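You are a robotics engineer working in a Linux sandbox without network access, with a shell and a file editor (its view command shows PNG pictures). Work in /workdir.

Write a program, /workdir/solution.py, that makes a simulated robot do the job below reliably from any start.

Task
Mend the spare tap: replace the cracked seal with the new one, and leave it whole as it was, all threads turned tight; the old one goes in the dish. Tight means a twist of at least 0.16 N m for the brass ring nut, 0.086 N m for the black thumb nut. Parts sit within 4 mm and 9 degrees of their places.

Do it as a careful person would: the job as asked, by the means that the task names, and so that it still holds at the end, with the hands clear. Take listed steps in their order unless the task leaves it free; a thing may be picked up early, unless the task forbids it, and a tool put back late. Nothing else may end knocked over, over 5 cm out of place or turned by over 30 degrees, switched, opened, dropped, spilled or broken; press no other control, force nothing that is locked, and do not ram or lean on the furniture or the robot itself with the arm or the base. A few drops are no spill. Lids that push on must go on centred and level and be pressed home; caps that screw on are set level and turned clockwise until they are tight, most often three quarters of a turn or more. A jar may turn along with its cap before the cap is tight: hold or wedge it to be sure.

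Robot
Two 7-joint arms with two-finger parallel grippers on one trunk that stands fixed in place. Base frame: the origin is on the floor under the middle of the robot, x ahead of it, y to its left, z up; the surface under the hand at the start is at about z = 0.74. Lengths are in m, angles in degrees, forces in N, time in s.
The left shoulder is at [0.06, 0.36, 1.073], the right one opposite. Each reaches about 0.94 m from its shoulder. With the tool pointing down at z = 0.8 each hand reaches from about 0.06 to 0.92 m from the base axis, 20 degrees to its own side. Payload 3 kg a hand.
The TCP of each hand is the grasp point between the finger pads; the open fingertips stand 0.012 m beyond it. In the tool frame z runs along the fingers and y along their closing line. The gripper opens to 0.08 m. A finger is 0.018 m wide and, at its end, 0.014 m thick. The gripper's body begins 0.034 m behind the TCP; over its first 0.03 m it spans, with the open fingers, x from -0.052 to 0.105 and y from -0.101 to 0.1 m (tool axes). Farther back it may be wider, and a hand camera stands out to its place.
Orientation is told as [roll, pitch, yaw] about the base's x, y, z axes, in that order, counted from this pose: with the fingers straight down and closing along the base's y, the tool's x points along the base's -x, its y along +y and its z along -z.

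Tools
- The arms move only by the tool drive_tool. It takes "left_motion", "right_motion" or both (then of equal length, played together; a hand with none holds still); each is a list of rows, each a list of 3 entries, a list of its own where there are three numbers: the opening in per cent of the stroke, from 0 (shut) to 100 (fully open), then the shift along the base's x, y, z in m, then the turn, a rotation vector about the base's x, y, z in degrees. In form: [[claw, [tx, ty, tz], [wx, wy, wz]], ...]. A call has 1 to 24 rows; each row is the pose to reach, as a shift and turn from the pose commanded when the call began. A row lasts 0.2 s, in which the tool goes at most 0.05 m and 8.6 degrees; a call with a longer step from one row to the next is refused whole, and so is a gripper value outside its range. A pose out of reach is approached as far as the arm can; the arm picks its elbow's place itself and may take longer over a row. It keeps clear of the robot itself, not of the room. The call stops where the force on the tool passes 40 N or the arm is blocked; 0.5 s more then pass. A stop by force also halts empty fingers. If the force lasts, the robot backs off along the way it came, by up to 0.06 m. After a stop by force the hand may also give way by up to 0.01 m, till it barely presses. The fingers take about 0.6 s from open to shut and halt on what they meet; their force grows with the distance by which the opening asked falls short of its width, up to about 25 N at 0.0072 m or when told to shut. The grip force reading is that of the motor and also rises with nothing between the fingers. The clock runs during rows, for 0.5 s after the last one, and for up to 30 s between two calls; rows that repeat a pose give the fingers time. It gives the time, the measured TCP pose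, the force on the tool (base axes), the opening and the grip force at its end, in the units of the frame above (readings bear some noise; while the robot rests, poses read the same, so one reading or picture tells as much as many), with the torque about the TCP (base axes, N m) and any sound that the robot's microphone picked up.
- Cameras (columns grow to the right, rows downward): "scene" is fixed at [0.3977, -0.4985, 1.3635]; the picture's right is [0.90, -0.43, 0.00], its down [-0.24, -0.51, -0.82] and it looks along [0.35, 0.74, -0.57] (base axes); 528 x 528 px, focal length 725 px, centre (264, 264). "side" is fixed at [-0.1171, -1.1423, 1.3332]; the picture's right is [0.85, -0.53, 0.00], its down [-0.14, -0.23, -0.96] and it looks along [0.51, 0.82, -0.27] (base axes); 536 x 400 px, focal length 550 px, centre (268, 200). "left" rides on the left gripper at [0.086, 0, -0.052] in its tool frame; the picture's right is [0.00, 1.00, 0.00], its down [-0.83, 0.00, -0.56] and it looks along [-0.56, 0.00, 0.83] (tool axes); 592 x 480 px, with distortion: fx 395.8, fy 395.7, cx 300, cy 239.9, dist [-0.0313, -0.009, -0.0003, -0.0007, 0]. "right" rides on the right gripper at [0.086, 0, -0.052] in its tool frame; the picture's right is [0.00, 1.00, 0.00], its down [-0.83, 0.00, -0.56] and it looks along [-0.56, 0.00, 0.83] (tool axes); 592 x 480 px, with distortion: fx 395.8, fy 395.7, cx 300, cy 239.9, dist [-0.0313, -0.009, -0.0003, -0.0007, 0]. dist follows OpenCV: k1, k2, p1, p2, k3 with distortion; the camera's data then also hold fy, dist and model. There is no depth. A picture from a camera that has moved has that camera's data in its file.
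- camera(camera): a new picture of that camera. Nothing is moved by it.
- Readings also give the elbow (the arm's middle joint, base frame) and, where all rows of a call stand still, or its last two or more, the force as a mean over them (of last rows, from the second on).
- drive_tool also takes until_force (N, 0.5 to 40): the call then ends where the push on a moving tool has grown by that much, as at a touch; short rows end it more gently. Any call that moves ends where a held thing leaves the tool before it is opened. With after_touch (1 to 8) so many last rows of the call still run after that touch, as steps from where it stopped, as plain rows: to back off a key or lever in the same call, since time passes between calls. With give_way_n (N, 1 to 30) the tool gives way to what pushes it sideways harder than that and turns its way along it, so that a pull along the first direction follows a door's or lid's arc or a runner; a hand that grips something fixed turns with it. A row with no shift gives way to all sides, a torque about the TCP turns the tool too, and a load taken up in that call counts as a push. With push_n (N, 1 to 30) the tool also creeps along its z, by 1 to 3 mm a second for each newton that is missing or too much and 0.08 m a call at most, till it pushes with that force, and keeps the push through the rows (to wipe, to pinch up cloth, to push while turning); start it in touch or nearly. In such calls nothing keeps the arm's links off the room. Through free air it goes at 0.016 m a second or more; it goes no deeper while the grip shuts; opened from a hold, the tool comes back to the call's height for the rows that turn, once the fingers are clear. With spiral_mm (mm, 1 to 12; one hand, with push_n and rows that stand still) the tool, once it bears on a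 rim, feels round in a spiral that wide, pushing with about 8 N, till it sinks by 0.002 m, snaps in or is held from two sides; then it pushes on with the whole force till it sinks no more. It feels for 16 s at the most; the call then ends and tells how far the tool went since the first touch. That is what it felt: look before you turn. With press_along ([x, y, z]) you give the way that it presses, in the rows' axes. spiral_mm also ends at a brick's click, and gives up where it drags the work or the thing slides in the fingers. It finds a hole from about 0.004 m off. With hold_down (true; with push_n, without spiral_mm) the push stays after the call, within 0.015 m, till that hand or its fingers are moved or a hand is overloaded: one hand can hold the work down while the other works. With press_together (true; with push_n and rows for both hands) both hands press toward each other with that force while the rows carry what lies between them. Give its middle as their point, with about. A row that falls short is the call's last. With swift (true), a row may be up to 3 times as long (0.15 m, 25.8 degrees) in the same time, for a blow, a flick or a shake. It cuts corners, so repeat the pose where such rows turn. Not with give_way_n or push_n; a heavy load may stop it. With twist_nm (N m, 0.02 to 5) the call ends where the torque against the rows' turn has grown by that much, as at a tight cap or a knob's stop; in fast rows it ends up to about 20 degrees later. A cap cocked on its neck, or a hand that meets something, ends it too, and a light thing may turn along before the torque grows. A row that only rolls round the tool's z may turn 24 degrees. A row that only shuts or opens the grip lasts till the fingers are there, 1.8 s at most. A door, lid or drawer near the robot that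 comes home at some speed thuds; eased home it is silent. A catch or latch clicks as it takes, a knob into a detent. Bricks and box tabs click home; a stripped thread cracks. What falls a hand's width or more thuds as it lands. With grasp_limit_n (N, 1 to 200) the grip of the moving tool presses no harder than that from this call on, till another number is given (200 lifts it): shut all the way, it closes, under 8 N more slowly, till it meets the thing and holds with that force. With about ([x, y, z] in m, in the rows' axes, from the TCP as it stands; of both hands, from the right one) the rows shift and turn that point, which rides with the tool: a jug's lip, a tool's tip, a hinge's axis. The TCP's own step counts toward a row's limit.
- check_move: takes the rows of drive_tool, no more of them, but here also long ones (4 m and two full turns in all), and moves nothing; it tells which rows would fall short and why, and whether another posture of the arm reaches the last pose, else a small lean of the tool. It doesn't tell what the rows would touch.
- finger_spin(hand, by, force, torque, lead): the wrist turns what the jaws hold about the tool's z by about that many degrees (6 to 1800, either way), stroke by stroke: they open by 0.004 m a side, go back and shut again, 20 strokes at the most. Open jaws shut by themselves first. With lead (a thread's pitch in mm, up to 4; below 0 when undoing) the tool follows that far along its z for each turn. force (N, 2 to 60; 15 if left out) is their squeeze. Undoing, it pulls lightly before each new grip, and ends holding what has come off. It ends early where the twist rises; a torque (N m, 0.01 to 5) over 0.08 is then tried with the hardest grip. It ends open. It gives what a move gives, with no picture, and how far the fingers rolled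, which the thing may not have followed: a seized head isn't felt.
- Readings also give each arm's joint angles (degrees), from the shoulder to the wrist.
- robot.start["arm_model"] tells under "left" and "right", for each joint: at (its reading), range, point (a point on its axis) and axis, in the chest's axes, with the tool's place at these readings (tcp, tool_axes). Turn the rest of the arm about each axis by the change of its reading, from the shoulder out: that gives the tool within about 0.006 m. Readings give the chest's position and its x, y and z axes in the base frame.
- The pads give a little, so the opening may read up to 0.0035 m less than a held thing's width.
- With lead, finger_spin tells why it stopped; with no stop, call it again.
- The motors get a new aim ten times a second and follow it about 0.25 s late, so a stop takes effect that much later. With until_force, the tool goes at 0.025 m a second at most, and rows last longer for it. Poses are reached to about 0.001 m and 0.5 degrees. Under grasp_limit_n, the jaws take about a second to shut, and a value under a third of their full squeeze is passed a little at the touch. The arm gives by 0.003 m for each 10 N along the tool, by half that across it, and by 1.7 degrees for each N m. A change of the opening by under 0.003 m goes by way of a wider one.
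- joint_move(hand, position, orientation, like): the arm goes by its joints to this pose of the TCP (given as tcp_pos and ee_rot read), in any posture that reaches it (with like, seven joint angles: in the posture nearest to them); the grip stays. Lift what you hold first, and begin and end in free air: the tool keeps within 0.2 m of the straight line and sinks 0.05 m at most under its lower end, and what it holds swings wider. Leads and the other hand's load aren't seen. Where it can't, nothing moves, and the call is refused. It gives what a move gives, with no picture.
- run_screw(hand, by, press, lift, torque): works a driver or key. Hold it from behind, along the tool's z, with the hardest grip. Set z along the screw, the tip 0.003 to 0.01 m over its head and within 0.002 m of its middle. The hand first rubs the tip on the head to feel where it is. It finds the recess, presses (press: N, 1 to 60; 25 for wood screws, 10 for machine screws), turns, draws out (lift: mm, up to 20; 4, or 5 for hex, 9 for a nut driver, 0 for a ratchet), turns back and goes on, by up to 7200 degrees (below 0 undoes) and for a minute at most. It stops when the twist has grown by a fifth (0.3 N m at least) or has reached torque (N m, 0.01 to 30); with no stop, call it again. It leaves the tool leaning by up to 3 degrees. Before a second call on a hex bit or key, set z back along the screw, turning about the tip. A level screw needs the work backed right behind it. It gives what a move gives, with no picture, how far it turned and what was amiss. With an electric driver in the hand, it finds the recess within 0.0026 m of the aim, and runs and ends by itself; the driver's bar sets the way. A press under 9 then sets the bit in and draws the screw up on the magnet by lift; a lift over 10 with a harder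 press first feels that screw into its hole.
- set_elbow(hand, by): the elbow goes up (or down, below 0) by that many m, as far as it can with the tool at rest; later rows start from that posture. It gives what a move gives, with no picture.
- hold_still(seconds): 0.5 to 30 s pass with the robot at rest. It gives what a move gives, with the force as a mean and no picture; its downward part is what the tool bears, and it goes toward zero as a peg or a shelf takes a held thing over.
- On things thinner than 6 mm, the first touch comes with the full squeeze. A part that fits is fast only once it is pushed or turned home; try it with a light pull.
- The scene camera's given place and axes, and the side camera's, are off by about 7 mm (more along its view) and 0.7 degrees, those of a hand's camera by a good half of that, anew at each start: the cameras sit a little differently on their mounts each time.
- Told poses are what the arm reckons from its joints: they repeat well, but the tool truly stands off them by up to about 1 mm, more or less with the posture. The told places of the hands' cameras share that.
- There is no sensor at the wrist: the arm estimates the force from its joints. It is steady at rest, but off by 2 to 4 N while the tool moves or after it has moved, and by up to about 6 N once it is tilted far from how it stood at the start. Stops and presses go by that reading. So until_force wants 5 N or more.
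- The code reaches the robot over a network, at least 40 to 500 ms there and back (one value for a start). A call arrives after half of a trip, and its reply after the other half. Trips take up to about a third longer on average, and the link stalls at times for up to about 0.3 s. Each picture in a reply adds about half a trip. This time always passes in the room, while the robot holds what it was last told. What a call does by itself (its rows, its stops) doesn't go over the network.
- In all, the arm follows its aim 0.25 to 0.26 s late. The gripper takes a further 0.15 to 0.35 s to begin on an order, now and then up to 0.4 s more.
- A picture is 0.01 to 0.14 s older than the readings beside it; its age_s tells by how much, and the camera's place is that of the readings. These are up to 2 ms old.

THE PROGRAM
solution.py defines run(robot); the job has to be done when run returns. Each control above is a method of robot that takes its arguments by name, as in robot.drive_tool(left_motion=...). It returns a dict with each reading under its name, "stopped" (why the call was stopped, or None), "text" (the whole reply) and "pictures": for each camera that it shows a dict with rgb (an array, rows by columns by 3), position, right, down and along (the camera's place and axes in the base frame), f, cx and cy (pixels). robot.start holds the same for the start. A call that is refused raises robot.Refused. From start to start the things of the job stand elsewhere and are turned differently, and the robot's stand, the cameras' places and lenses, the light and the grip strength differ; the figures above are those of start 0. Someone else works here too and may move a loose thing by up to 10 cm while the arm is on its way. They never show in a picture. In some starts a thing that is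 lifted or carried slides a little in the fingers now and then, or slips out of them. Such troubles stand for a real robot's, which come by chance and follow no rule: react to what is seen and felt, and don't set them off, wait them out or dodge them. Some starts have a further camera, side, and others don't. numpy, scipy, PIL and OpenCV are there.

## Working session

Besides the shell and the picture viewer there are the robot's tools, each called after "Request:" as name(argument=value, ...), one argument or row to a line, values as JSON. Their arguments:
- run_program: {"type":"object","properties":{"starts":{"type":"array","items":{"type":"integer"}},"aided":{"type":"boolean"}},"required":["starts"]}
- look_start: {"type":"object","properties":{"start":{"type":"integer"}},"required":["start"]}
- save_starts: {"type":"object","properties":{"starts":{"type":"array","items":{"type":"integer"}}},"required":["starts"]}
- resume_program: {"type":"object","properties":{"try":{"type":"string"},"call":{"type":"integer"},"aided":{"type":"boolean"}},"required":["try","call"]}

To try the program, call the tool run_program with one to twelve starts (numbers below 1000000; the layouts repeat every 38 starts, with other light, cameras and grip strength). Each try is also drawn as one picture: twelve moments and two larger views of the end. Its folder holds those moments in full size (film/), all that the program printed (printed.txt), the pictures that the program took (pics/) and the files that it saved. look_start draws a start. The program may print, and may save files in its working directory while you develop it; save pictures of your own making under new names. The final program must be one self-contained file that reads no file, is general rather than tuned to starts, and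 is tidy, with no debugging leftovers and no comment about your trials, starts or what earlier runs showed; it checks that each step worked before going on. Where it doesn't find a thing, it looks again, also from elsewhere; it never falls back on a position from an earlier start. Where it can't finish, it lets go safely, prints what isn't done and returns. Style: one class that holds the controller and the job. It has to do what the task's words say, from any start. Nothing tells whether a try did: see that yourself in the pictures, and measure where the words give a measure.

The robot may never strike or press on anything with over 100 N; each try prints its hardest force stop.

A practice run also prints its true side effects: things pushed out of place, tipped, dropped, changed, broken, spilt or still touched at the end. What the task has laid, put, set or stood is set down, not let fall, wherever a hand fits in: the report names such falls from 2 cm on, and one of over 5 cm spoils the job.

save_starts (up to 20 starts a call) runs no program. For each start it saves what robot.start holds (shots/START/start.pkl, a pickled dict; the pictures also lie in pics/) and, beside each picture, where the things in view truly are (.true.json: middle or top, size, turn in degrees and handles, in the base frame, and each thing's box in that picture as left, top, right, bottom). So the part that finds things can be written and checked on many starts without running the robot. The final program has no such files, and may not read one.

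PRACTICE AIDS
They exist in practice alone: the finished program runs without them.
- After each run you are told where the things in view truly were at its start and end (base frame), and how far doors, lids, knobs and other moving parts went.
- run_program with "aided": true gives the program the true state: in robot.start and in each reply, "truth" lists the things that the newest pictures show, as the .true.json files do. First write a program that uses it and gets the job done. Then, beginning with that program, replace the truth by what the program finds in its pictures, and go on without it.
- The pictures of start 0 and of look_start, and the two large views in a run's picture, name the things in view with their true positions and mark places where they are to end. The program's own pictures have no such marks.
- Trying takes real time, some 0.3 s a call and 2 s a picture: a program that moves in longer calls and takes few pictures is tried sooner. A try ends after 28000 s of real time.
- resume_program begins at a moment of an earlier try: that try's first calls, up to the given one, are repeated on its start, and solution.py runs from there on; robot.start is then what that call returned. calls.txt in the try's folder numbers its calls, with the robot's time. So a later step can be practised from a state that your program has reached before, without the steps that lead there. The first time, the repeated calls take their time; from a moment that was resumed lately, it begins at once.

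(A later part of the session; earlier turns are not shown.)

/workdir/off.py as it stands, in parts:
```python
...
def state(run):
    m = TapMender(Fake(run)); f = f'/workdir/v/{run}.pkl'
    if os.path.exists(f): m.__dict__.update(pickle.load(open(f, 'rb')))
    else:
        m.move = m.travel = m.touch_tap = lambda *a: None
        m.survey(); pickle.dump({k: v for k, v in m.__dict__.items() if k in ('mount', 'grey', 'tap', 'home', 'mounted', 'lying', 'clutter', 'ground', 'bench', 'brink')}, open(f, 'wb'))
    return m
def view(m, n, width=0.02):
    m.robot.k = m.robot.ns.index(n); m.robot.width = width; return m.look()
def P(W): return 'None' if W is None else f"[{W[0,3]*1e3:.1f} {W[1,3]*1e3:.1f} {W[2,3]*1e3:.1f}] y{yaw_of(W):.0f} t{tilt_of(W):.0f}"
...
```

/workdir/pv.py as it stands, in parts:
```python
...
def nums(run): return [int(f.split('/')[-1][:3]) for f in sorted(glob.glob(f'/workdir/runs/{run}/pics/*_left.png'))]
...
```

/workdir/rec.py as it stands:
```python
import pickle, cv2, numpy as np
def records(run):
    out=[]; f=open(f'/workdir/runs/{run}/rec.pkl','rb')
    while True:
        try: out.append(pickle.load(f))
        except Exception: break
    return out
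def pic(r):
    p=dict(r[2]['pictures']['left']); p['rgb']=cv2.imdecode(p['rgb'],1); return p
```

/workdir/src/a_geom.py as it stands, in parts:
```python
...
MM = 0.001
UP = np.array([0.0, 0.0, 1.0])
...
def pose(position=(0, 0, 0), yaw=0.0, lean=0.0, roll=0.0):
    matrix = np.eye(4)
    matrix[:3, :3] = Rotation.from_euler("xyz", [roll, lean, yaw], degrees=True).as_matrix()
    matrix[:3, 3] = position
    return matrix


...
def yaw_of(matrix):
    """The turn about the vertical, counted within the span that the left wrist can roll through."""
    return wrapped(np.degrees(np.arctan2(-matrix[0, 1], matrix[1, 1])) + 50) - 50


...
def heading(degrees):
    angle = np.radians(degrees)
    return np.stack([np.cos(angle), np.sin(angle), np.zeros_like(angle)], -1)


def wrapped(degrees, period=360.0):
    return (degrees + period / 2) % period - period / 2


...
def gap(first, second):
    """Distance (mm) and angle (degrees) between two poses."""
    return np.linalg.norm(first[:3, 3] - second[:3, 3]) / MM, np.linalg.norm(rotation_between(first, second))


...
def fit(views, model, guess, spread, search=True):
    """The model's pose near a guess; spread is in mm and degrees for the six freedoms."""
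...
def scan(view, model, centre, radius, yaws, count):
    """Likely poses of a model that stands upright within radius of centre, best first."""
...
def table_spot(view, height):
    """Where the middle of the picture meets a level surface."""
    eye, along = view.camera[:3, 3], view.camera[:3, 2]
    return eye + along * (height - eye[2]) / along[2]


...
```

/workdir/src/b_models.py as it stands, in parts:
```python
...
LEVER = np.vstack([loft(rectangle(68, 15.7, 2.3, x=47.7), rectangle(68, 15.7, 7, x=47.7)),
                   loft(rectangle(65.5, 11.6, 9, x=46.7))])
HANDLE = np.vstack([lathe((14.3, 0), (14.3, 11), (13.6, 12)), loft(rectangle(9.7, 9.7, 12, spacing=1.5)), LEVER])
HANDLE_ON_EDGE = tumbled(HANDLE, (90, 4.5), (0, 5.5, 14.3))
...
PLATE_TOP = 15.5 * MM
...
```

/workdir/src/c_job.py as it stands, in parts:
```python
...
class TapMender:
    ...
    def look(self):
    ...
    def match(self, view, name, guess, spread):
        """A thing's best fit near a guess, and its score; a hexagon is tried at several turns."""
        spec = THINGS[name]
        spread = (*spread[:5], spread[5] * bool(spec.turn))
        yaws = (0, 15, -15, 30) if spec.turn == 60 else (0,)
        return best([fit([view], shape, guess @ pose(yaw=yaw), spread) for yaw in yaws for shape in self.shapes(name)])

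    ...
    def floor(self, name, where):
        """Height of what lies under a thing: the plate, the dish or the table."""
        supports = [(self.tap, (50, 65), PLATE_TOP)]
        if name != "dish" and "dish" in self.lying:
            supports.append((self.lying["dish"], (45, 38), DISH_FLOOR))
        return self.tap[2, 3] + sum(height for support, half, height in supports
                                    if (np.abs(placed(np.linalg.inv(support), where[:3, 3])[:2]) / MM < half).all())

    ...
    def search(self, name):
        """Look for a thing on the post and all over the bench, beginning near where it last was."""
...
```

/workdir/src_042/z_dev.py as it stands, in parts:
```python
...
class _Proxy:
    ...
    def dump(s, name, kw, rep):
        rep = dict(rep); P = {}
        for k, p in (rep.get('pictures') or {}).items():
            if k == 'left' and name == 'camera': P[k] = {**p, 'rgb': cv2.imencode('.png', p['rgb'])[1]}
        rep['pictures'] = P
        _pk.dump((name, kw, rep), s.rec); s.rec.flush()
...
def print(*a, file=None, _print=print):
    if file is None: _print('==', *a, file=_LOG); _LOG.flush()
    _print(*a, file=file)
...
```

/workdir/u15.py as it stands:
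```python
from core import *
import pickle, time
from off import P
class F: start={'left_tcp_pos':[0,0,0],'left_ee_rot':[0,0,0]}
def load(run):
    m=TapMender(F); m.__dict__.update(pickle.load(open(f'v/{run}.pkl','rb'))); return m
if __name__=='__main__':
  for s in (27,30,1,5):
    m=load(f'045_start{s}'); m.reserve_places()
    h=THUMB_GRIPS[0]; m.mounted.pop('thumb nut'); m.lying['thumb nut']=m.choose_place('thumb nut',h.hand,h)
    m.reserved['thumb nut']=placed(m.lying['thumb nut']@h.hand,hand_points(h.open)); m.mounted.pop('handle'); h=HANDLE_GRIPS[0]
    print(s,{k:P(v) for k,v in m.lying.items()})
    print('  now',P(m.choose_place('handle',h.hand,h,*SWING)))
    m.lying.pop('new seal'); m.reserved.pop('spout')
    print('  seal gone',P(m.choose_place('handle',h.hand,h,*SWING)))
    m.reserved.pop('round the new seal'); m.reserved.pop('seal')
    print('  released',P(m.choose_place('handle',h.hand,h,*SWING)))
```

View /workdir/v/a.png

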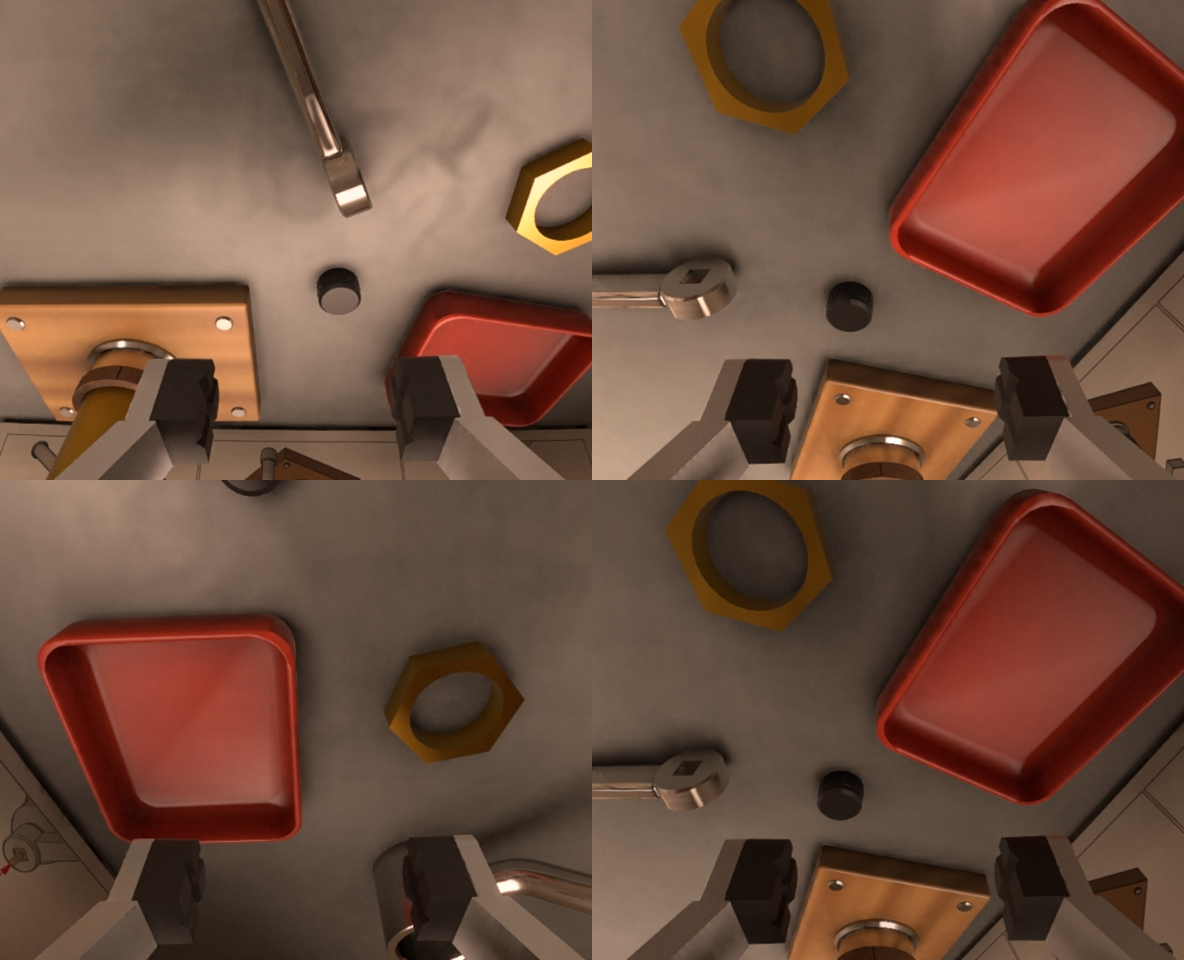

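```bash
cd /workdir && grep -n "T chrome handle\|LOOK\|^==" runs/046_start322/log.txt | sed -n 1,140p | cut -c1-120 | awk 'NR>40' ; cat pv.py; grep -l "handle slipped" runs/*/printed.txt
```

```text
324:      T chrome handle [658 267 752] y-153.0 t90 foot 0.734
326:      T chrome handle [658 267 826] y-153.0 t90 foot 0.809
328:      T chrome handle [656 244 827] y-180.0 t90 foot 0.81
329:#90 LOOK look<set_down<park
337:      T chrome handle [657 244 826] y177.0 t90 foot 0.808
339:      T chrome handle [657 245 752] y178.0 t90 foot 0.734
341:      T chrome handle [657 245 752] y173.0 t91 foot 0.734
346:      T chrome handle [654 263 752] y-158.0 t90 foot 0.734
348:      T chrome handle [653 266 752] y-162.0 t91 foot 0.734
349:#99 LOOK look<park<fetch
402:#101 LOOK look<pick<fetch
415:      T chrome handle [653 265 752] y-156.0 t90 foot 0.734
417:      T chrome handle [654 265 826] y-156.0 t90 foot 0.809
419:      T chrome handle [655 244 827] y175.0 t90 foot 0.809
420:#107 LOOK look<set_down<park
428:      T chrome handle [655 244 826] y176.0 t90 foot 0.809
430:      T chrome handle [654 244 752] y176.0 t90 foot 0.734
432:      T chrome handle [654 244 752] y173.0 t91 foot 0.734
437:      T chrome handle [652 262 752] y-159.0 t90 foot 0.734
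439:      T chrome handle [652 263 752] y-165.0 t91 foot 0.734
440:#116 LOOK look<park<fetch
493:#118 LOOK look<pick<fetch
506:      T chrome handle [652 263 752] y-152.0 t90 foot 0.734
508:      T chrome handle [652 262 826] y-153.0 t90 foot 0.809
510:      T chrome handle [657 244 827] y-179.0 t90 foot 0.809
511:#124 LOOK look<set_down<park
512:      T chrome handle [657 244 826] y-179.0 t90 foot 0.809
520:      T chrome handle [656 245 826] y176.0 t90 foot 0.809
522:      T chrome handle [657 245 752] y176.0 t90 foot 0.734
524:      T chrome handle [657 245 752] y173.0 t91 foot 0.734
529:      T chrome handle [654 262 752] y-159.0 t90 foot 0.734
531:      T chrome handle [654 263 752] y-165.0 t91 foot 0.734
532:#133 LOOK look<park<fetch
586:#135 LOOK look<pick<take
597:#137 LOOK look<pick<take
640:#139 LOOK look<pick<take
653:      T chrome handle [654 262 752] y-158.0 t90 foot 0.734
655:      T chrome handle [653 262 826] y-157.0 t90 foot 0.809
657:      T chrome handle [653 244 827] y179.0 t90 foot 0.809
658:#145 LOOK look<set_down<park
666:      T chrome handle [652 244 823] y169.0 t92 foot 0.799
668:      T chrome handle [652 244 753] y160.0 t92 foot 0.734
670:      T chrome handle [651 245 752] y174.0 t91 foot 0.734
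675:      T chrome handle [649 261 752] y-159.0 t90 foot 0.734
677:      T chrome handle [649 262 752] y-165.0 t91 foot 0.734
678:#154 LOOK look<park<fetch
724:#156 LOOK look<pick<take
738:#161 LOOK look<inspect<locate
745:#163 LOOK look<pick<take
770:#165 LOOK look<pick<take
811:#167 LOOK look<inspect<locate
835:==   there is no room to take hold of the handle
839:#171 LOOK look<search<fetch
853:#173 LOOK look<inspect<search
891:#175 LOOK look<search<fetch
905:#177 LOOK look<inspect<search
916:#179 LOOK look<pick<fetch
929:      T chrome handle [650 260 752] y-155.0 t90 foot 0.734
931:      T chrome handle [663 286 745] y138.0 t177 foot 0.737
932:==   the handle slipped out of the fingers
936:#187 LOOK look<search<fetch
959:#189 LOOK look<inspect<search
970:#191 LOOK look<pick<fetch
984:      T chrome handle [662 286 820] y138.0 t177 foot 0.812
986:      T chrome handle [761 163 899] y89.0 t177 foot 0.891
987:#197 LOOK look<_band<right
996:      T chrome handle [618 233 821] y130.0 t180 foot 0.815
997:#199 LOOK look<set_down<park
1005:      T chrome handle [619 233 822] y130.0 t180 foot 0.816
1007:      T chrome handle [619 233 747] y130.0 t180 foot 0.741
1009:      T chrome handle [618 233 745] y129.0 t177 foot 0.737
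1011:#204 LOOK look<park<swing_over
1023:#207 LOOK look<pick<swing_over
1036:      T chrome handle [619 233 745] y131.0 t177 foot 0.737
1038:      T chrome handle [619 233 820] y131.0 t178 foot 0.812
1040:      T chrome handle [588 205 797] y130.0 t77 foot 0.749
1042:      T chrome handle [601 216 787] y130.0 t70 foot 0.74
1044:      T chrome handle [606 220 772] y130.0 t35 foot 0.74
1046:      T chrome handle [609 222 754] y130.0 t10 foot 0.74
1048:      T chrome handle [610 223 746] y130.0 t0 foot 0.74
1051:#219 LOOK look<inspect<locate
1098:#221 LOOK look<pick<fetch
1112:      T chrome handle [610 223 821] y130.0 t0 foot 0.815
1114:      T chrome handle [760 164 900] y-91.0 t0 foot 0.894
1115:#227 LOOK look<_band<right
1116:      T chrome handle [759 164 900] y-91.0 t0 foot 0.894
1125:      T chrome handle [660 245 822] y-90.0 t1 foot 0.816
1126:#229 LOOK look<set_down<park
1134:      T chrome handle [660 245 821] y-90.0 t1 foot 0.814
1136:      T chrome handle [661 245 746] y-90.0 t0 foot 0.74
1139:#234 LOOK look<park<right
import json, cv2, numpy as np, glob
def saved(run,n):
    p=json.load(open(f'/workdir/runs/{run}/pics/{n:03d}_left.json')); p['rgb']=cv2.imread(f'/workdir/runs/{run}/pics/{n:03d}_left.png')[...,::-1].copy(); return p
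def nums(run): return [int(f.split('/')[-1][:3]) for f in sorted(glob.glob(f'/workdir/runs/{run}/pics/*_left.png'))]
def sheet(run,ns,cols=3,scale=0.7):
    ims=[cv2.putText(cv2.resize(saved(run,n)['rgb'][...,::-1],None,fx=scale,fy=scale,interpolation=cv2.INTER_AREA),str(n),(5,20),0,0.7,(0,255,255),2) for n in ns]
    ims+=[0*ims[0]]*(-len(ims)%cols)
    cv2.imwrite('/workdir/tmp.png',np.vstack([np.hstack(ims[k:k+cols]) for k in range(0,len(ims),cols)]))
runs/032_start17/printed.txt
runs/034_start101/printed.txt
runs/034_start109/printed.txt
runs/034_start111/printed.txt
runs/042_start320/printed.txt
runs/042_start322/printed.txt
runs/046_start322/printed.txt
```

```bash
cd /workdir && cat > u21.py <<'E'
import sys
from u15 import *
from rec import *
import off
HUB=HANDLE[:len(HANDLE)-len(LEVER)]
PARTS=[(HANDLE,HUB,LEVER),(HANDLE_ON_EDGE,HANDLE_ON_EDGE[:len(HUB)],HANDLE_ON_EDGE[len(HUB):])]
def feats(m,v,truth,tag):
    out=[]
    yaws=np.arange(0,360,4); c=table_spot(v,m.tap[2,3])
    gs=scan(v,HANDLE,np.r_[c[:2],m.tap[2,3]],0.24,yaws,6)+scan(v,HANDLE,m.tap[:3,3]+PLATE_TOP*UP,0.08,yaws,2)
    if truth is not None: gs.append(truth)
    for g in gs:
        for k,(S,H,L) in enumerate(PARTS):
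            w,s=fit([v],S,g,(1.5,1.5,0.7,0,0,2))
            if s<0.2: continue
            lv=pose([*w[:2,3],m.floor('handle',w)],yaw_of(w))
            a=fit([v],S,lv,(3,3,0.7,0,0,4)); f,_=fit([v],S,w,(3,3,3,7,7,5)); f=fit([v],S,f,(1,1,1,2,2,2))
            for kind,(w2,s2) in (('lvl',a),('prop',f)):
                if s2<0.26: continue
                h=fit([v],H,w2,(0.5,0.5,0.5,0,0,0.5),search=False)[1]; l=fit([v],L,w2,(0.5,0.5,0.5,0,0,0.5),search=False)[1]
                l0=fit([v],LEVER,w2,(0.5,0.5,0.5,0,0,0.5),search=False)[1]
                ok=truth is not None and gap(w2,truth)[0]<12 and abs(wrapped(yaw_of(w2)-yaw_of(truth)))<10
                near=truth is not None and np.linalg.norm((w2-truth)[:2,3])<0.05 and abs(wrapped(yaw_of(w2)-yaw_of(truth),180))<15
                out.append((tag,k,kind,'T' if ok else 'n' if near else 'F',s2,h,l,l0,P(w2),w2))
    return out
if __name__=='__main__':
  res=[]
  if sys.argv[1]=='a':
    m=load('042_start322'); R=records('046_start322')
    class Rb:
        def camera(s,**k): r=dict(R[s.n][2]); r['pictures']={'left':pic(R[s.n])}; return r
    m.robot=Rb()
    T=lambda x,y,yaw: pose(np.array([x,y,740])*MM-0.0335*heading(yaw),yaw)
    tr={99:T(653,266,-162),101:T(653,266,-162),116:T(652,263,-165),118:T(652,263,-165),133:T(654,263,-165),135:T(654,263,-165),137:T(654,263,-165),139:T(654,263,-165)}
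    tr.update({n:T(649,262,-165) for n in (154,156,163,165,167,171,173,175,177,179)}); tr.update({n:T(663,286,138) for n in (187,189,191)}); tr[204]=tr[207]=T(618,233,129); tr[219]=tr[221]=T(610,223,130)
    for n,t in tr.items():
        m.robot.n=n; res+=feats(m,m.look(),t,f'046:{n}')
  else:
    m=off.state('042_start322')
    for n in [n for n in m.robot.ns if 70<n<135]:
        res+=feats(m,off.view(m,n,0.05),pose((0.793,0.2116,0.7555),-132),f'322:{n}')
  pickle.dump(res,open(f'v/hub_{sys.argv[1]}.pkl','wb'))
E
(time python3 u21.py a) 2>&1 | tail -4 & python3 u21.py b; wait
cat > u22.py <<'E'
import pickle
res=sum((pickle.load(open(f'v/hub_{k}.pkl','rb')) for k in 'ab'),[])
for lab in 'TnF':
    print(lab); seen=set()
    for r in res:
        key=(r[0],r[1],r[2],r[8][:6]) if lab!='T' else (r[0],r[1],r[2])
        if r[3]==lab and key not in seen and (lab=='T' or r[4]>0.3):
            seen.add(key); print(' ',r[0],'FE'[r[1]],r[2],*[f'{x:.2f}' for x in r[4:8]],r[8] if lab!='T' else '')
E
python3 u22.py > v/hub.txt; wc -l v/hub.txt; awk '/^n/{exit} {print}' v/hub.txt | paste - - - | column -t
```

```text
real	0m1.076s
user	0m0.890s
sys	0m0.091s
0 v/hub.txtTraceback (most recent call last):
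  File "/workdir/u22.py", line 2, in <module>
    res=sum((pickle.load(open(f'v/hub_{k}.pkl','rb')) for k in 'ab'),[])
  File "/workdir/u22.py", line 2, in <genexpr>
    res=sum((pickle.load(open(f'v/hub_{k}.pkl','rb')) for k in 'ab'),[])
                         ~~~~^^^^^^^^^^^^^^^^^^^^^^^
FileNotFoundError: [Errno 2] No such file or directory: 'v/hub_a.pkl'
bash: column: command not found
```

```bash
cd /workdir && python3 u21.py a 2>&1 | tail -8; python3 -c "
import off; from pv import nums; print(nums('042_start322'))"
```

```text
                              ~~~~~~^^
  File "/workdir/core.py", line 703, in look
    for finger in fingers(self.width()):
                          ~~~~~~~~~~^^
  File "/workdir/core.py", line 585, in width
    return self.reading["left_grip_width"]
           ~~~~~~~~~~~~^^^^^^^^^^^^^^^^^^^
KeyError: 'left_grip_width'
[0, 3, 6, 8, 10, 13, 15, 18, 20, 23, 25, 28, 30, 40, 52, 59, 65, 67, 76, 78, 80, 83, 85, 87, 90, 92, 94, 97, 99, 101, 103, 106, 108, 112, 114, 117, 119, 121, 124, 126, 128, 131, 133, 135, 137, 139, 142, 148, 153, 155, 170, 176, 178, 184, 189, 193, 200, 205, 208, 214, 216, 223, 224, 226, 232, 242, 246, 249, 252, 254, 260, 266, 268, 274, 280, 283, 285, 292, 297, 304, 314, 319, 327, 334, 336, 342, 348, 351, 355, 357, 360, 363, 366, 368, 370, 372, 374, 376, 381, 383, 385, 388, 391, 393, 395, 397, 399, 402, 404, 406, 408, 412, 414, 416, 419, 422, 424, 427, 429, 431, 433, 435, 437, 439, 443, 445, 447, 451, 454, 456, 458, 460, 462, 464, 468, 470, 472, 474, 477, 480, 482, 484, 486, 488]
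```

```bash
cd /workdir && python3 - <<'E'
s=open('u21.py').read()
s=s.replace("def camera(s,**k): r=dict(R[s.n][2]);","def camera(s,**k): r={**R[s.n-1][2],**R[s.n][2]};")
open('u21.py','w').write(s)
E
time python3 u21.py a; python3 u22.py > v/hub.txt; wc -l v/hub.txt; awk '/^n/{exit} {print}' v/hub.txt | paste - - - 
```

```text
446 v/hub.txt
T	  046:99 E lvl 0.56 0.65 0.49 0.32 	  046:99 E prop 0.63 0.57 0.70 0.31 
  046:101 E lvl 0.40 0.36 0.42 0.24 	  046:101 E prop 0.44 0.42 0.48 0.28 	  046:116 E lvl 0.54 0.59 0.47 0.27 
  046:116 E prop 0.52 0.51 0.55 0.27 	  046:118 E lvl 0.53 0.55 0.49 0.26 	  046:118 E prop 0.56 0.56 0.59 0.21 
  046:133 E lvl 0.53 0.58 0.49 0.26 	  046:133 E prop 0.53 0.51 0.55 0.29 	  046:135 F lvl 0.32 0.25 0.34 0.34 
  046:135 F prop 0.34 0.26 0.35 0.35 	  046:135 E lvl 0.54 0.46 0.52 0.27 	  046:135 E prop 0.56 0.49 0.53 0.31 
  046:137 F lvl 0.29 0.12 0.47 0.47 	  046:137 F prop 0.28 0.13 0.41 0.41 	  046:137 E lvl 0.55 0.45 0.65 0.33 
  046:137 E prop 0.35 0.11 0.56 0.29 	  046:139 E lvl 0.50 0.50 0.55 0.24 	  046:139 E prop 0.52 0.54 0.56 0.24 
  046:154 E lvl 0.51 0.55 0.47 0.28 	  046:154 E prop 0.58 0.48 0.70 0.31 	  046:156 F lvl 0.27 0.21 0.29 0.29 
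  046:156 F prop 0.32 0.22 0.35 0.35 	  046:156 E lvl 0.53 0.48 0.50 0.28 	  046:156 E prop 0.56 0.52 0.51 0.27 
  046:165 F prop 0.28 0.21 0.28 0.28 	  046:165 E lvl 0.54 0.46 0.51 0.24 	  046:165 E prop 0.57 0.51 0.52 0.24 
  046:175 F lvl 0.30 0.25 0.36 0.36 	  046:175 F prop 0.29 0.26 0.32 0.32 	  046:175 E lvl 0.39 0.28 0.49 0.29 
  046:175 E prop 0.40 0.27 0.50 0.30 	  046:177 E lvl 0.31 0.19 0.41 0.32 	  046:177 E prop 0.46 0.33 0.56 0.34 
  046:179 E lvl 0.56 0.56 0.57 0.26 	  046:179 E prop 0.56 0.57 0.56 0.24 	  322:76 E lvl 0.37 0.23 0.50 0.21 
  322:76 E prop 0.54 0.26 0.66 0.22 	  322:78 F lvl 0.30 0.28 0.32 0.32 	  322:78 E lvl 0.49 0.44 0.54 0.39 
  322:78 F prop 0.39 0.24 0.52 0.52 	  322:78 E prop 0.50 0.44 0.55 0.38 	  322:80 E lvl 0.37 0.33 0.40 0.31 
  322:80 E prop 0.39 0.35 0.42 0.31 	  322:83 E lvl 0.27 0.14 0.39 0.29 	  322:83 F prop 0.33 0.23 0.44 0.44 
  322:83 E prop 0.44 0.31 0.55 0.34 	  322:83 F lvl 0.27 0.21 0.32 0.32 	  322:85 E lvl 0.28 0.00 0.59 0.23 
  322:85 E prop 0.26 0.00 0.60 0.23 	  322:92 F lvl 0.30 0.31 0.28 0.28 	  322:92 F prop 0.35 0.33 0.34 0.34 
  322:92 E lvl 0.50 0.43 0.54 0.33 	  322:92 E prop 0.51 0.43 0.56 0.36 	  322:94 E lvl 0.41 0.28 0.53 0.25 
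  322:94 E prop 0.59 0.33 0.64 0.27 	  322:94 F prop 0.27 0.17 0.39 0.39 	  322:97 F lvl 0.27 0.31 0.14 0.14 
  322:97 F prop 0.31 0.35 0.14 0.14 	  322:97 E lvl 0.48 0.47 0.33 0.24 	  322:97 E prop 0.49 0.48 0.33 0.24 
  322:101 F lvl 0.26 0.21 0.35 0.35 	  322:101 F prop 0.26 0.20 0.37 0.37 	  322:101 E lvl 0.43 0.43 0.45 0.29 
  322:101 E prop 0.44 0.46 0.45 0.29 	  322:103 E lvl 0.26 0.40 0.04 0.02 	  322:108 E lvl 0.39 0.36 0.42 0.27 
  322:108 F lvl 0.26 0.20 0.33 0.33 	  322:108 F prop 0.29 0.21 0.36 0.36 	  322:108 E prop 0.41 0.40 0.43 0.26 
  322:112 E lvl 0.41 0.28 0.51 0.22 	  322:112 E prop 0.58 0.34 0.72 0.25 	  322:114 E lvl 0.48 0.42 0.53 0.40 
  322:114 F prop 0.26 0.24 0.29 0.29 	  322:114 E prop 0.49 0.42 0.55 0.39 	  322:114 F lvl 0.34 0.26 0.44 0.44 
  322:117 E lvl 0.37 0.34 0.40 0.32 	  322:117 E prop 0.38 0.35 0.42 0.30 	  322:119 E lvl 0.29 0.16 0.40 0.29 
  322:119 F prop 0.30 0.17 0.42 0.42 	  322:119 E prop 0.44 0.30 0.56 0.35 	  322:119 F lvl 0.29 0.22 0.36 0.36 
  322:121 E lvl 0.31 0.00 0.64 0.25 	  322:121 E prop 0.28 0.00 0.59 0.25 	  322:128 F lvl 0.31 0.31 0.29 0.29 
  322:128 F prop 0.33 0.30 0.32 0.32 	  322:128 E lvl 0.50 0.42 0.54 0.31 	  322:128 E prop 0.52 0.43 0.57 0.33 
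  322:131 E lvl 0.39 0.28 0.51 0.22 	  322:131 E prop 0.47 0.27 0.61 0.24 	  322:133 F lvl 0.31 0.31 0.23 0.23 
  322:133 F prop 0.31 0.34 0.15 0.15 	  322:133 E lvl 0.50 0.47 0.35 0.26 	  322:133 E prop 0.50 0.47 0.35 0.26 
real	2m53.313s
user	3m55.669s
sys	0m0.503s
```

```bash
cd /workdir && python3 - <<'E'
import pickle, numpy as np
res=sum((pickle.load(open(f'v/hub_{k}.pkl','rb')) for k in 'ab'),[])
for k in (0,1):
  for kind in ('lvl','prop'):
    F=[r for r in res if r[3]=='F' and r[1]==k and r[2]==kind and r[4]>0.3]
    a=np.array([r[4:8] for r in F])
    print('FE'[k],kind,len(F),'score',np.percentile(a[:,0],[50,90,100]).round(2),'hub',np.percentile(a[:,1],[50,75,90,100]).round(2),'lever',np.percentile(a[:,2],[10,50,90]).round(2))
    F=[r for r in F if r[5]>0.2 and r[6]>0.22]
    seen=set()
    for r in sorted(F,key=lambda r:-r[5]):
        key=(r[0],r[8][:4])
        if key in seen: continue
        seen.add(key); print('    ',r[0],*[f'{x:.2f}' for x in r[4:8]],r[8])
print('near')
for r in res:
    if r[3]=='n' and r[4]>0.3 and r[0][:3]=='046' and int(r[0][4:])>180: print('    ',r[0],r[1],r[2],*[f'{x:.2f}' for x in r[4:8]],r[8])
E
```

```text
F lvl 42 score [0.34 0.5  0.57] hub [0.16 0.31 0.53 0.58] lever [0.37 0.48 0.54]
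     046:207 0.56 0.58 0.54 0.54 [645.7 254.2 740.3] y-140 t0
     046:221 0.48 0.55 0.41 0.41 [584.0 201.3 739.9] y39 t0
     046:187 0.54 0.54 0.54 0.54 [685.8 311.3 740.1] y-132 t0
     046:204 0.51 0.53 0.49 0.49 [644.9 254.2 740.3] y-140 t0
     046:189 0.57 0.53 0.62 0.62 [686.0 311.1 740.2] y-132 t0
     046:219 0.52 0.52 0.52 0.52 [583.7 201.0 740.1] y41 t0
     046:191 0.50 0.49 0.52 0.52 [686.4 311.9 739.7] y-131 t0
     322:94 0.35 0.33 0.37 0.37 [936.6 128.1 740.0] y-137 t0
     322:112 0.35 0.33 0.37 0.37 [936.3 128.1 740.0] y-137 t0
     322:131 0.35 0.33 0.37 0.37 [936.5 128.4 740.0] y-137 t0
     322:76 0.34 0.33 0.37 0.37 [936.1 128.2 740.1] y-137 t0
     046:173 0.32 0.27 0.38 0.38 [931.0 112.7 739.9] y-141 t0
     322:108 0.31 0.21 0.35 0.35 [932.2 104.7 739.9] y-146 t0
     046:187 0.32 0.21 0.45 0.45 [867.8 133.0 740.5] y-90 t0
F prop 116 score [0.35 0.41 0.58] hub [0.14 0.19 0.27 0.6 ] lever [0.41 0.52 0.61]
     046:204 0.56 0.60 0.52 0.52 [645.3 254.4 740.5] y-140 t3
     046:207 0.55 0.57 0.53 0.53 [645.6 254.1 740.6] y-140 t1
     046:221 0.52 0.56 0.50 0.50 [582.5 199.8 737.2] y41 t2
     046:191 0.58 0.56 0.64 0.64 [687.8 312.6 738.3] y-132 t7
     046:187 0.55 0.56 0.54 0.54 [686.4 311.8 739.7] y-131 t3
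     046:219 0.56 0.53 0.56 0.56 [585.5 199.8 737.4] y41 t7
     046:189 0.57 0.53 0.64 0.64 [686.0 311.3 740.7] y-131 t2
     322:103 0.32 0.35 0.30 0.30 [1008.6 323.8 738.0] y-1 t10
     322:112 0.38 0.30 0.45 0.45 [935.6 129.1 739.9] y-133 t8
     322:131 0.37 0.28 0.44 0.44 [936.1 129.1 738.5] y-136 t8
     322:94 0.38 0.28 0.46 0.46 [935.5 129.3 739.7] y-133 t8
     322:76 0.37 0.28 0.45 0.45 [935.3 129.3 739.7] y-133 t8
     046:154 0.35 0.26 0.41 0.41 [847.6 213.2 745.1] y82 t14
     046:173 0.31 0.25 0.37 0.37 [931.2 112.5 739.3] y-142 t2
     046:116 0.35 0.24 0.38 0.38 [821.8 216.0 759.8] y78 t11
     322:108 0.32 0.24 0.38 0.38 [932.3 104.0 739.7] y-152 t6
     046:191 0.31 0.24 0.36 0.36 [637.6 258.2 738.0] y48 t4
     046:204 0.30 0.22 0.36 0.36 [588.3 206.3 738.4] y40 t3
     046:177 0.44 0.21 0.63 0.63 [849.5 178.4 756.2] y89 t6
     046:99 0.35 0.20 0.41 0.41 [822.1 217.4 759.8] y80 t9
E lvl 70 score [0.35 0.48 0.63] hub [0.11 0.25 0.31 0.58] lever [0.4  0.53 0.69]
     322:85 0.44 0.58 0.43 0.09 [765.2 125.8 755.5] y-127 t0
     322:121 0.45 0.40 0.49 0.20 [767.1 127.1 755.6] y-126 t0
     322:85 0.42 0.36 0.48 0.13 [768.0 128.2 755.6] y-126 t0
     322:121 0.44 0.35 0.50 0.17 [768.7 128.3 755.6] y-126 t0
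     322:99 0.35 0.34 0.37 0.14 [957.2 385.3 740.0] y-2 t0
     322:128 0.36 0.31 0.42 0.22 [828.3 321.3 740.0] y75 t0
     046:173 0.34 0.31 0.40 0.24 [920.2 -14.8 739.9] y-43 t0
     322:76 0.35 0.30 0.41 0.13 [863.6 164.4 740.1] y1 t0
     322:117 0.31 0.30 0.30 0.15 [787.8 58.9 739.9] y59 t0
     322:112 0.34 0.29 0.40 0.10 [864.7 164.1 740.0] y1 t0
     322:121 0.39 0.29 0.53 0.17 [709.9 48.0 740.1] y54 t0
     322:94 0.33 0.28 0.39 0.10 [864.4 164.2 740.1] y1 t0
     046:204 0.31 0.28 0.38 0.44 [635.6 244.3 739.9] y-139 t0
     322:80 0.37 0.26 0.55 0.19 [736.2 136.1 740.1] y88 t0
     322:83 0.38 0.26 0.51 0.26 [857.8 154.5 740.3] y84 t0
     322:131 0.35 0.25 0.42 0.13 [864.1 168.6 740.0] y1 t0
     046:156 0.32 0.23 0.40 0.18 [748.2 230.4 740.2] y-89 t0
     046:173 0.30 0.22 0.41 0.17 [897.6 7.6 739.9] y-44 t0
     322:133 0.32 0.21 0.44 0.20 [828.4 318.5 740.0] y75 t0
     046:189 0.34 0.21 0.49 0.20 [729.2 127.2 739.9] y84 t0
E prop 104 score [0.36 0.49 0.67] hub [0.13 0.21 0.3  0.4 ] lever [0.4  0.57 0.79]
     322:85 0.30 0.35 0.26 0.13 [696.1 10.2 739.8] y51 t8
     322:99 0.36 0.35 0.37 0.13 [958.3 384.9 741.2] y-2 t6
     322:90 0.30 0.35 0.25 0.14 [824.0 321.6 736.9] y77 t8
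     322:121 0.38 0.34 0.43 0.15 [769.1 127.9 755.7] y-128 t4
     322:128 0.32 0.34 0.31 0.22 [829.5 322.2 740.1] y75 t5
     322:117 0.33 0.32 0.35 0.18 [786.0 55.0 737.5] y63 t10
     322:85 0.41 0.32 0.49 0.12 [766.2 125.3 739.9] y-127 t4
     322:76 0.36 0.31 0.41 0.10 [863.3 165.5 740.5] y0 t3
     322:94 0.36 0.30 0.42 0.13 [854.6 165.4 755.2] y0 t3
     322:85 0.40 0.30 0.51 0.15 [768.0 127.7 755.5] y-127 t4
     322:112 0.36 0.30 0.41 0.11 [864.5 165.4 740.6] y1 t3
     322:80 0.35 0.30 0.40 0.29 [789.1 56.6 739.2] y56 t7
     046:173 0.32 0.29 0.38 0.32 [895.8 6.1 739.0] y-44 t6
     322:94 0.34 0.29 0.40 0.09 [864.1 165.4 740.7] y1 t3
     322:121 0.39 0.29 0.49 0.09 [766.6 124.8 739.8] y-127 t4
     322:124 0.31 0.28 0.33 0.26 [783.9 128.6 756.7] y-114 t10
     322:121 0.41 0.28 0.56 0.16 [709.7 49.0 740.5] y54 t5
     046:173 0.34 0.28 0.41 0.19 [921.7 -13.9 738.4] y-43 t5
     322:131 0.31 0.27 0.35 0.11 [864.1 165.5 740.0] y1 t2
     046:156 0.49 0.26 0.64 0.12 [746.5 230.4 758.1] y-90 t9
     046:171 0.38 0.25 0.56 0.12 [821.7 318.0 736.0] y76 t10
     322:126 0.34 0.22 0.45 0.20 [836.5 387.6 739.3] y-103 t19
     322:133 0.33 0.22 0.44 0.19 [828.0 319.1 739.9] y76 t2
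     046:154 0.63 0.21 0.82 0.12 [842.9 214.7 738.8] y81 t2
     046:133 0.67 0.21 0.94 0.12 [819.7 217.8 751.7] y86 t6
     046:173 0.30 0.21 0.40 0.16 [897.5 8.8 738.1] y-44 t4
     046:187 0.39 0.21 0.55 0.35 [850.8 139.4 754.0] y-91 t6
     046:167 0.43 0.20 0.65 0.17 [837.3 161.5 750.6] y84 t7
near
```

```bash
cd /workdir && cat replay.py; ls runs | grep -v "^04[2-6]" | tr '\n' ' ' | cut -c1-3000; ls runs/041_start20 runs/040_start305
```

```text
"""Run the survey of core.TapMender on a run's recorded pictures (no robot)."""
import core, numpy as np, sys, time
from rec import *
class Fake:
    class Refused(Exception): pass
    def __init__(s, run):
        s.R = records(run); s.start = s.R[0][2]; s.cams = [i for i, r in enumerate(s.R) if r[0] == 'camera']; s.k = 0
    def camera(s, **kw):
        r = s.R[s.cams[s.k]]; s.k += 1
        return {**r[2], 'pictures': {'left': pic(r)}}
    def goto(s, n): s.k = s.cams.index(n)
def truth(rep):
    T = rep.get('truth') or []; T = T['things'] if isinstance(T, dict) else T
    return {t['name']: t for t in T}
def surveyed(run):
    m = core.TapMender(Fake(run)); m.views = None
    cal = m.calibrate; m.scores = []
    def c(views, model, doubt):
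        q = cal(views, model, doubt); m.scores.append(round(float(q), 2)); m.views = views
        return q
    m.calibrate = c
    m.move = m.travel = m.touch_tap = lambda *a: None
    try: m.survey()
    except RuntimeError as e: m.err = e
    else: m.err = None
    return m
if __name__ == '__main__':
    for run in sys.argv[1:]:
        t = time.time(); m = surveyed(run); print(run, m.scores, np.round(m.tap[:3, 3] * 1e3, 1), np.round(m.mount[:3, 3] * 1e3, 1), m.err, {k: np.round(v[:2, 3] * 1e3) for k, v in m.lying.items()}, [round(float(core.yaw_of(m.home[k])), 1) for k in ('spout', 'handle')], round(time.time() - t, 1), flush=True)
002_start1 004_start1 005_start1 006_start1 007_start1 008_start1 009_start1 010_start1 011_start1 012_start1 013_start1 014_start1 015_start1 016_start1 017_start1 018_start1 019_start1 020_start1 021_start1 022_start1 023_start0 023_start11 023_start12 023_start20 023_start23 023_start24 023_start31 023_start36 023_start4 023_start9 024_start0 024_start24 024_start36 025_start0 025_start36 026_start1 026_start36 027_start1 027_start7 028_start7 029_start1 029_start7 030_start0 030_start10 030_start13 030_start14 030_start15 030_start2 030_start24 030_start3 030_start36 030_start5 030_start6 030_start8 031_start24 032_start0 032_start16 032_start17 032_start18 032_start19 032_start21 032_start22 032_start24 032_start3 032_start33 032_start37 032_start74 033_start0 033_start19 033_start22 033_start3 033_start39 033_start42 033_start45 033_start47 033_start49 033_start50 033_start58 033_start61 034_start100 034_start101 034_start102 034_start103 034_start104 034_start105 034_start106 034_start107 034_start108 034_start109 034_start110 034_start111 035_start100 035_start101 035_start102 035_start103 035_start104 035_start105 036_start100 036_start103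 037_start100 037_start104 038_start25 038_start26 038_start27 038_start28 038_start29 038_start30 038_start32 038_start34 038_start35 038_start46 038_start60 038_start85 039_start191 039_start195 039_start198 039_start199 039_start209 039_start212 039_start215 039_start218 039_start222 039_start223 039_start225 039_start227 040_start304 040_start306 040_start307 040_start308 040_start310 040_start311 040_start314 040_start315 040_start316 040_start317 040_start318 040_start319 041_start16 041_start17 041_start18 041_start20 041_start21 041_start23 041_start24 041_start316 041_start319 041_start36 
runs/041_start20:
calls.txt
film
film.png
log.txt
pics
printed.txt
rec.pkl
solution.pyls: cannot access 'runs/040_start305': No such file or directory
```

```bash
cd /workdir && cat > u23.py <<'E'
import re,glob,sys
from u15 import *
from rec import *
HUB=HANDLE[:len(HANDLE)-len(LEVER)]
m=TapMender(F); out=[]
for run in sorted(glob.glob('runs/03[489]_*')+glob.glob('runs/041_*'))[int(sys.argv[1])::2]:
    try: L=open(run+'/log.txt').read().split('\n')
    except Exception: continue
    R=None; n=None; done=set()
    for l in L:
        a=re.match(r'#(\d+) LOOK (\S+)',l)
        if a: n=int(a[1]); who=a[2]
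        a=re.search(r'fit resembles LEVER \[(.*?)\] y(\S+) t(\S+) q(\S+)',l)
        if a and n not in done and float(a[4])>0.22:
            done.add(n); R=R or records(run[5:])
            class Rb:
                def camera(s,**k): r={**R[n-1][2],**R[n][2]}; r['pictures']={'left':pic(R[n])}; return r
            m.robot=Rb(); v=m.look()
            w,s=fit([v],HANDLE,pose(np.array(a[1].split(),float)*MM,float(a[2])),(3,3,3,0.5,0.5,2)); w,s=fit([v],HANDLE,w,(1,1,1,.5,.5,1))
            h=fit([v],HUB,w,(0.5,0.5,0.5,0,0,0.5),search=False)[1]
            print(f'{h:.2f} {s:.2f} {a[4]}',run[5:],n,who,flush=True)
E
python3 u23.py 0 > v/h0.txt & python3 u23.py 1 > v/h1.txt; wait; cat v/h0.txt v/h1.txt | wc -l; cat v/h0.txt v/h1.txt | sort | head -24
```

```text
108
0.13 0.24 0.31 041_start16 231 look<pick<test
0.37 0.42 0.50 041_start319 59 look<park<remove
0.40 0.42 0.42 041_start16 59 look<park<remove
0.40 0.42 0.54 034_start106 60 look<park<remove
0.40 0.45 0.41 038_start25 59 look<park<remove
0.44 0.45 0.46 034_start109 60 look<inspect<search
0.45 0.40 0.38 041_start36 258 look<park<test
0.45 0.54 0.63 034_start101 58 look<search<remove
0.46 0.45 0.48 038_start27 59 look<park<remove
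0.46 0.49 0.51 038_start27 250 look<pick<fetch
0.46 0.54 0.61 041_start21 191 look<pick<test
0.46 0.57 0.63 038_start85 240 look<pick<fetch
0.47 0.40 0.29 041_start36 246 look<pick<test
0.47 0.44 0.37 041_start16 183 look<park<test
0.47 0.49 0.41 034_start109 104 look<pick<gather
0.47 0.49 0.52 041_start23 190 look<pick<test
0.47 0.53 0.53 034_start101 60 look<inspect<search
0.47 0.58 0.63 041_start21 132 look<park<test
0.48 0.42 0.38 039_start225 59 look<park<remove
0.48 0.42 0.40 034_start105 59 look<park<remove
0.48 0.43 0.42 041_start23 160 look<pick<test
0.48 0.45 0.48 041_start316 59 look<park<remove
0.48 0.46 0.46 039_start227 59 look<park<remove
0.48 0.48 0.35 041_start24 59 look<park<remove
```

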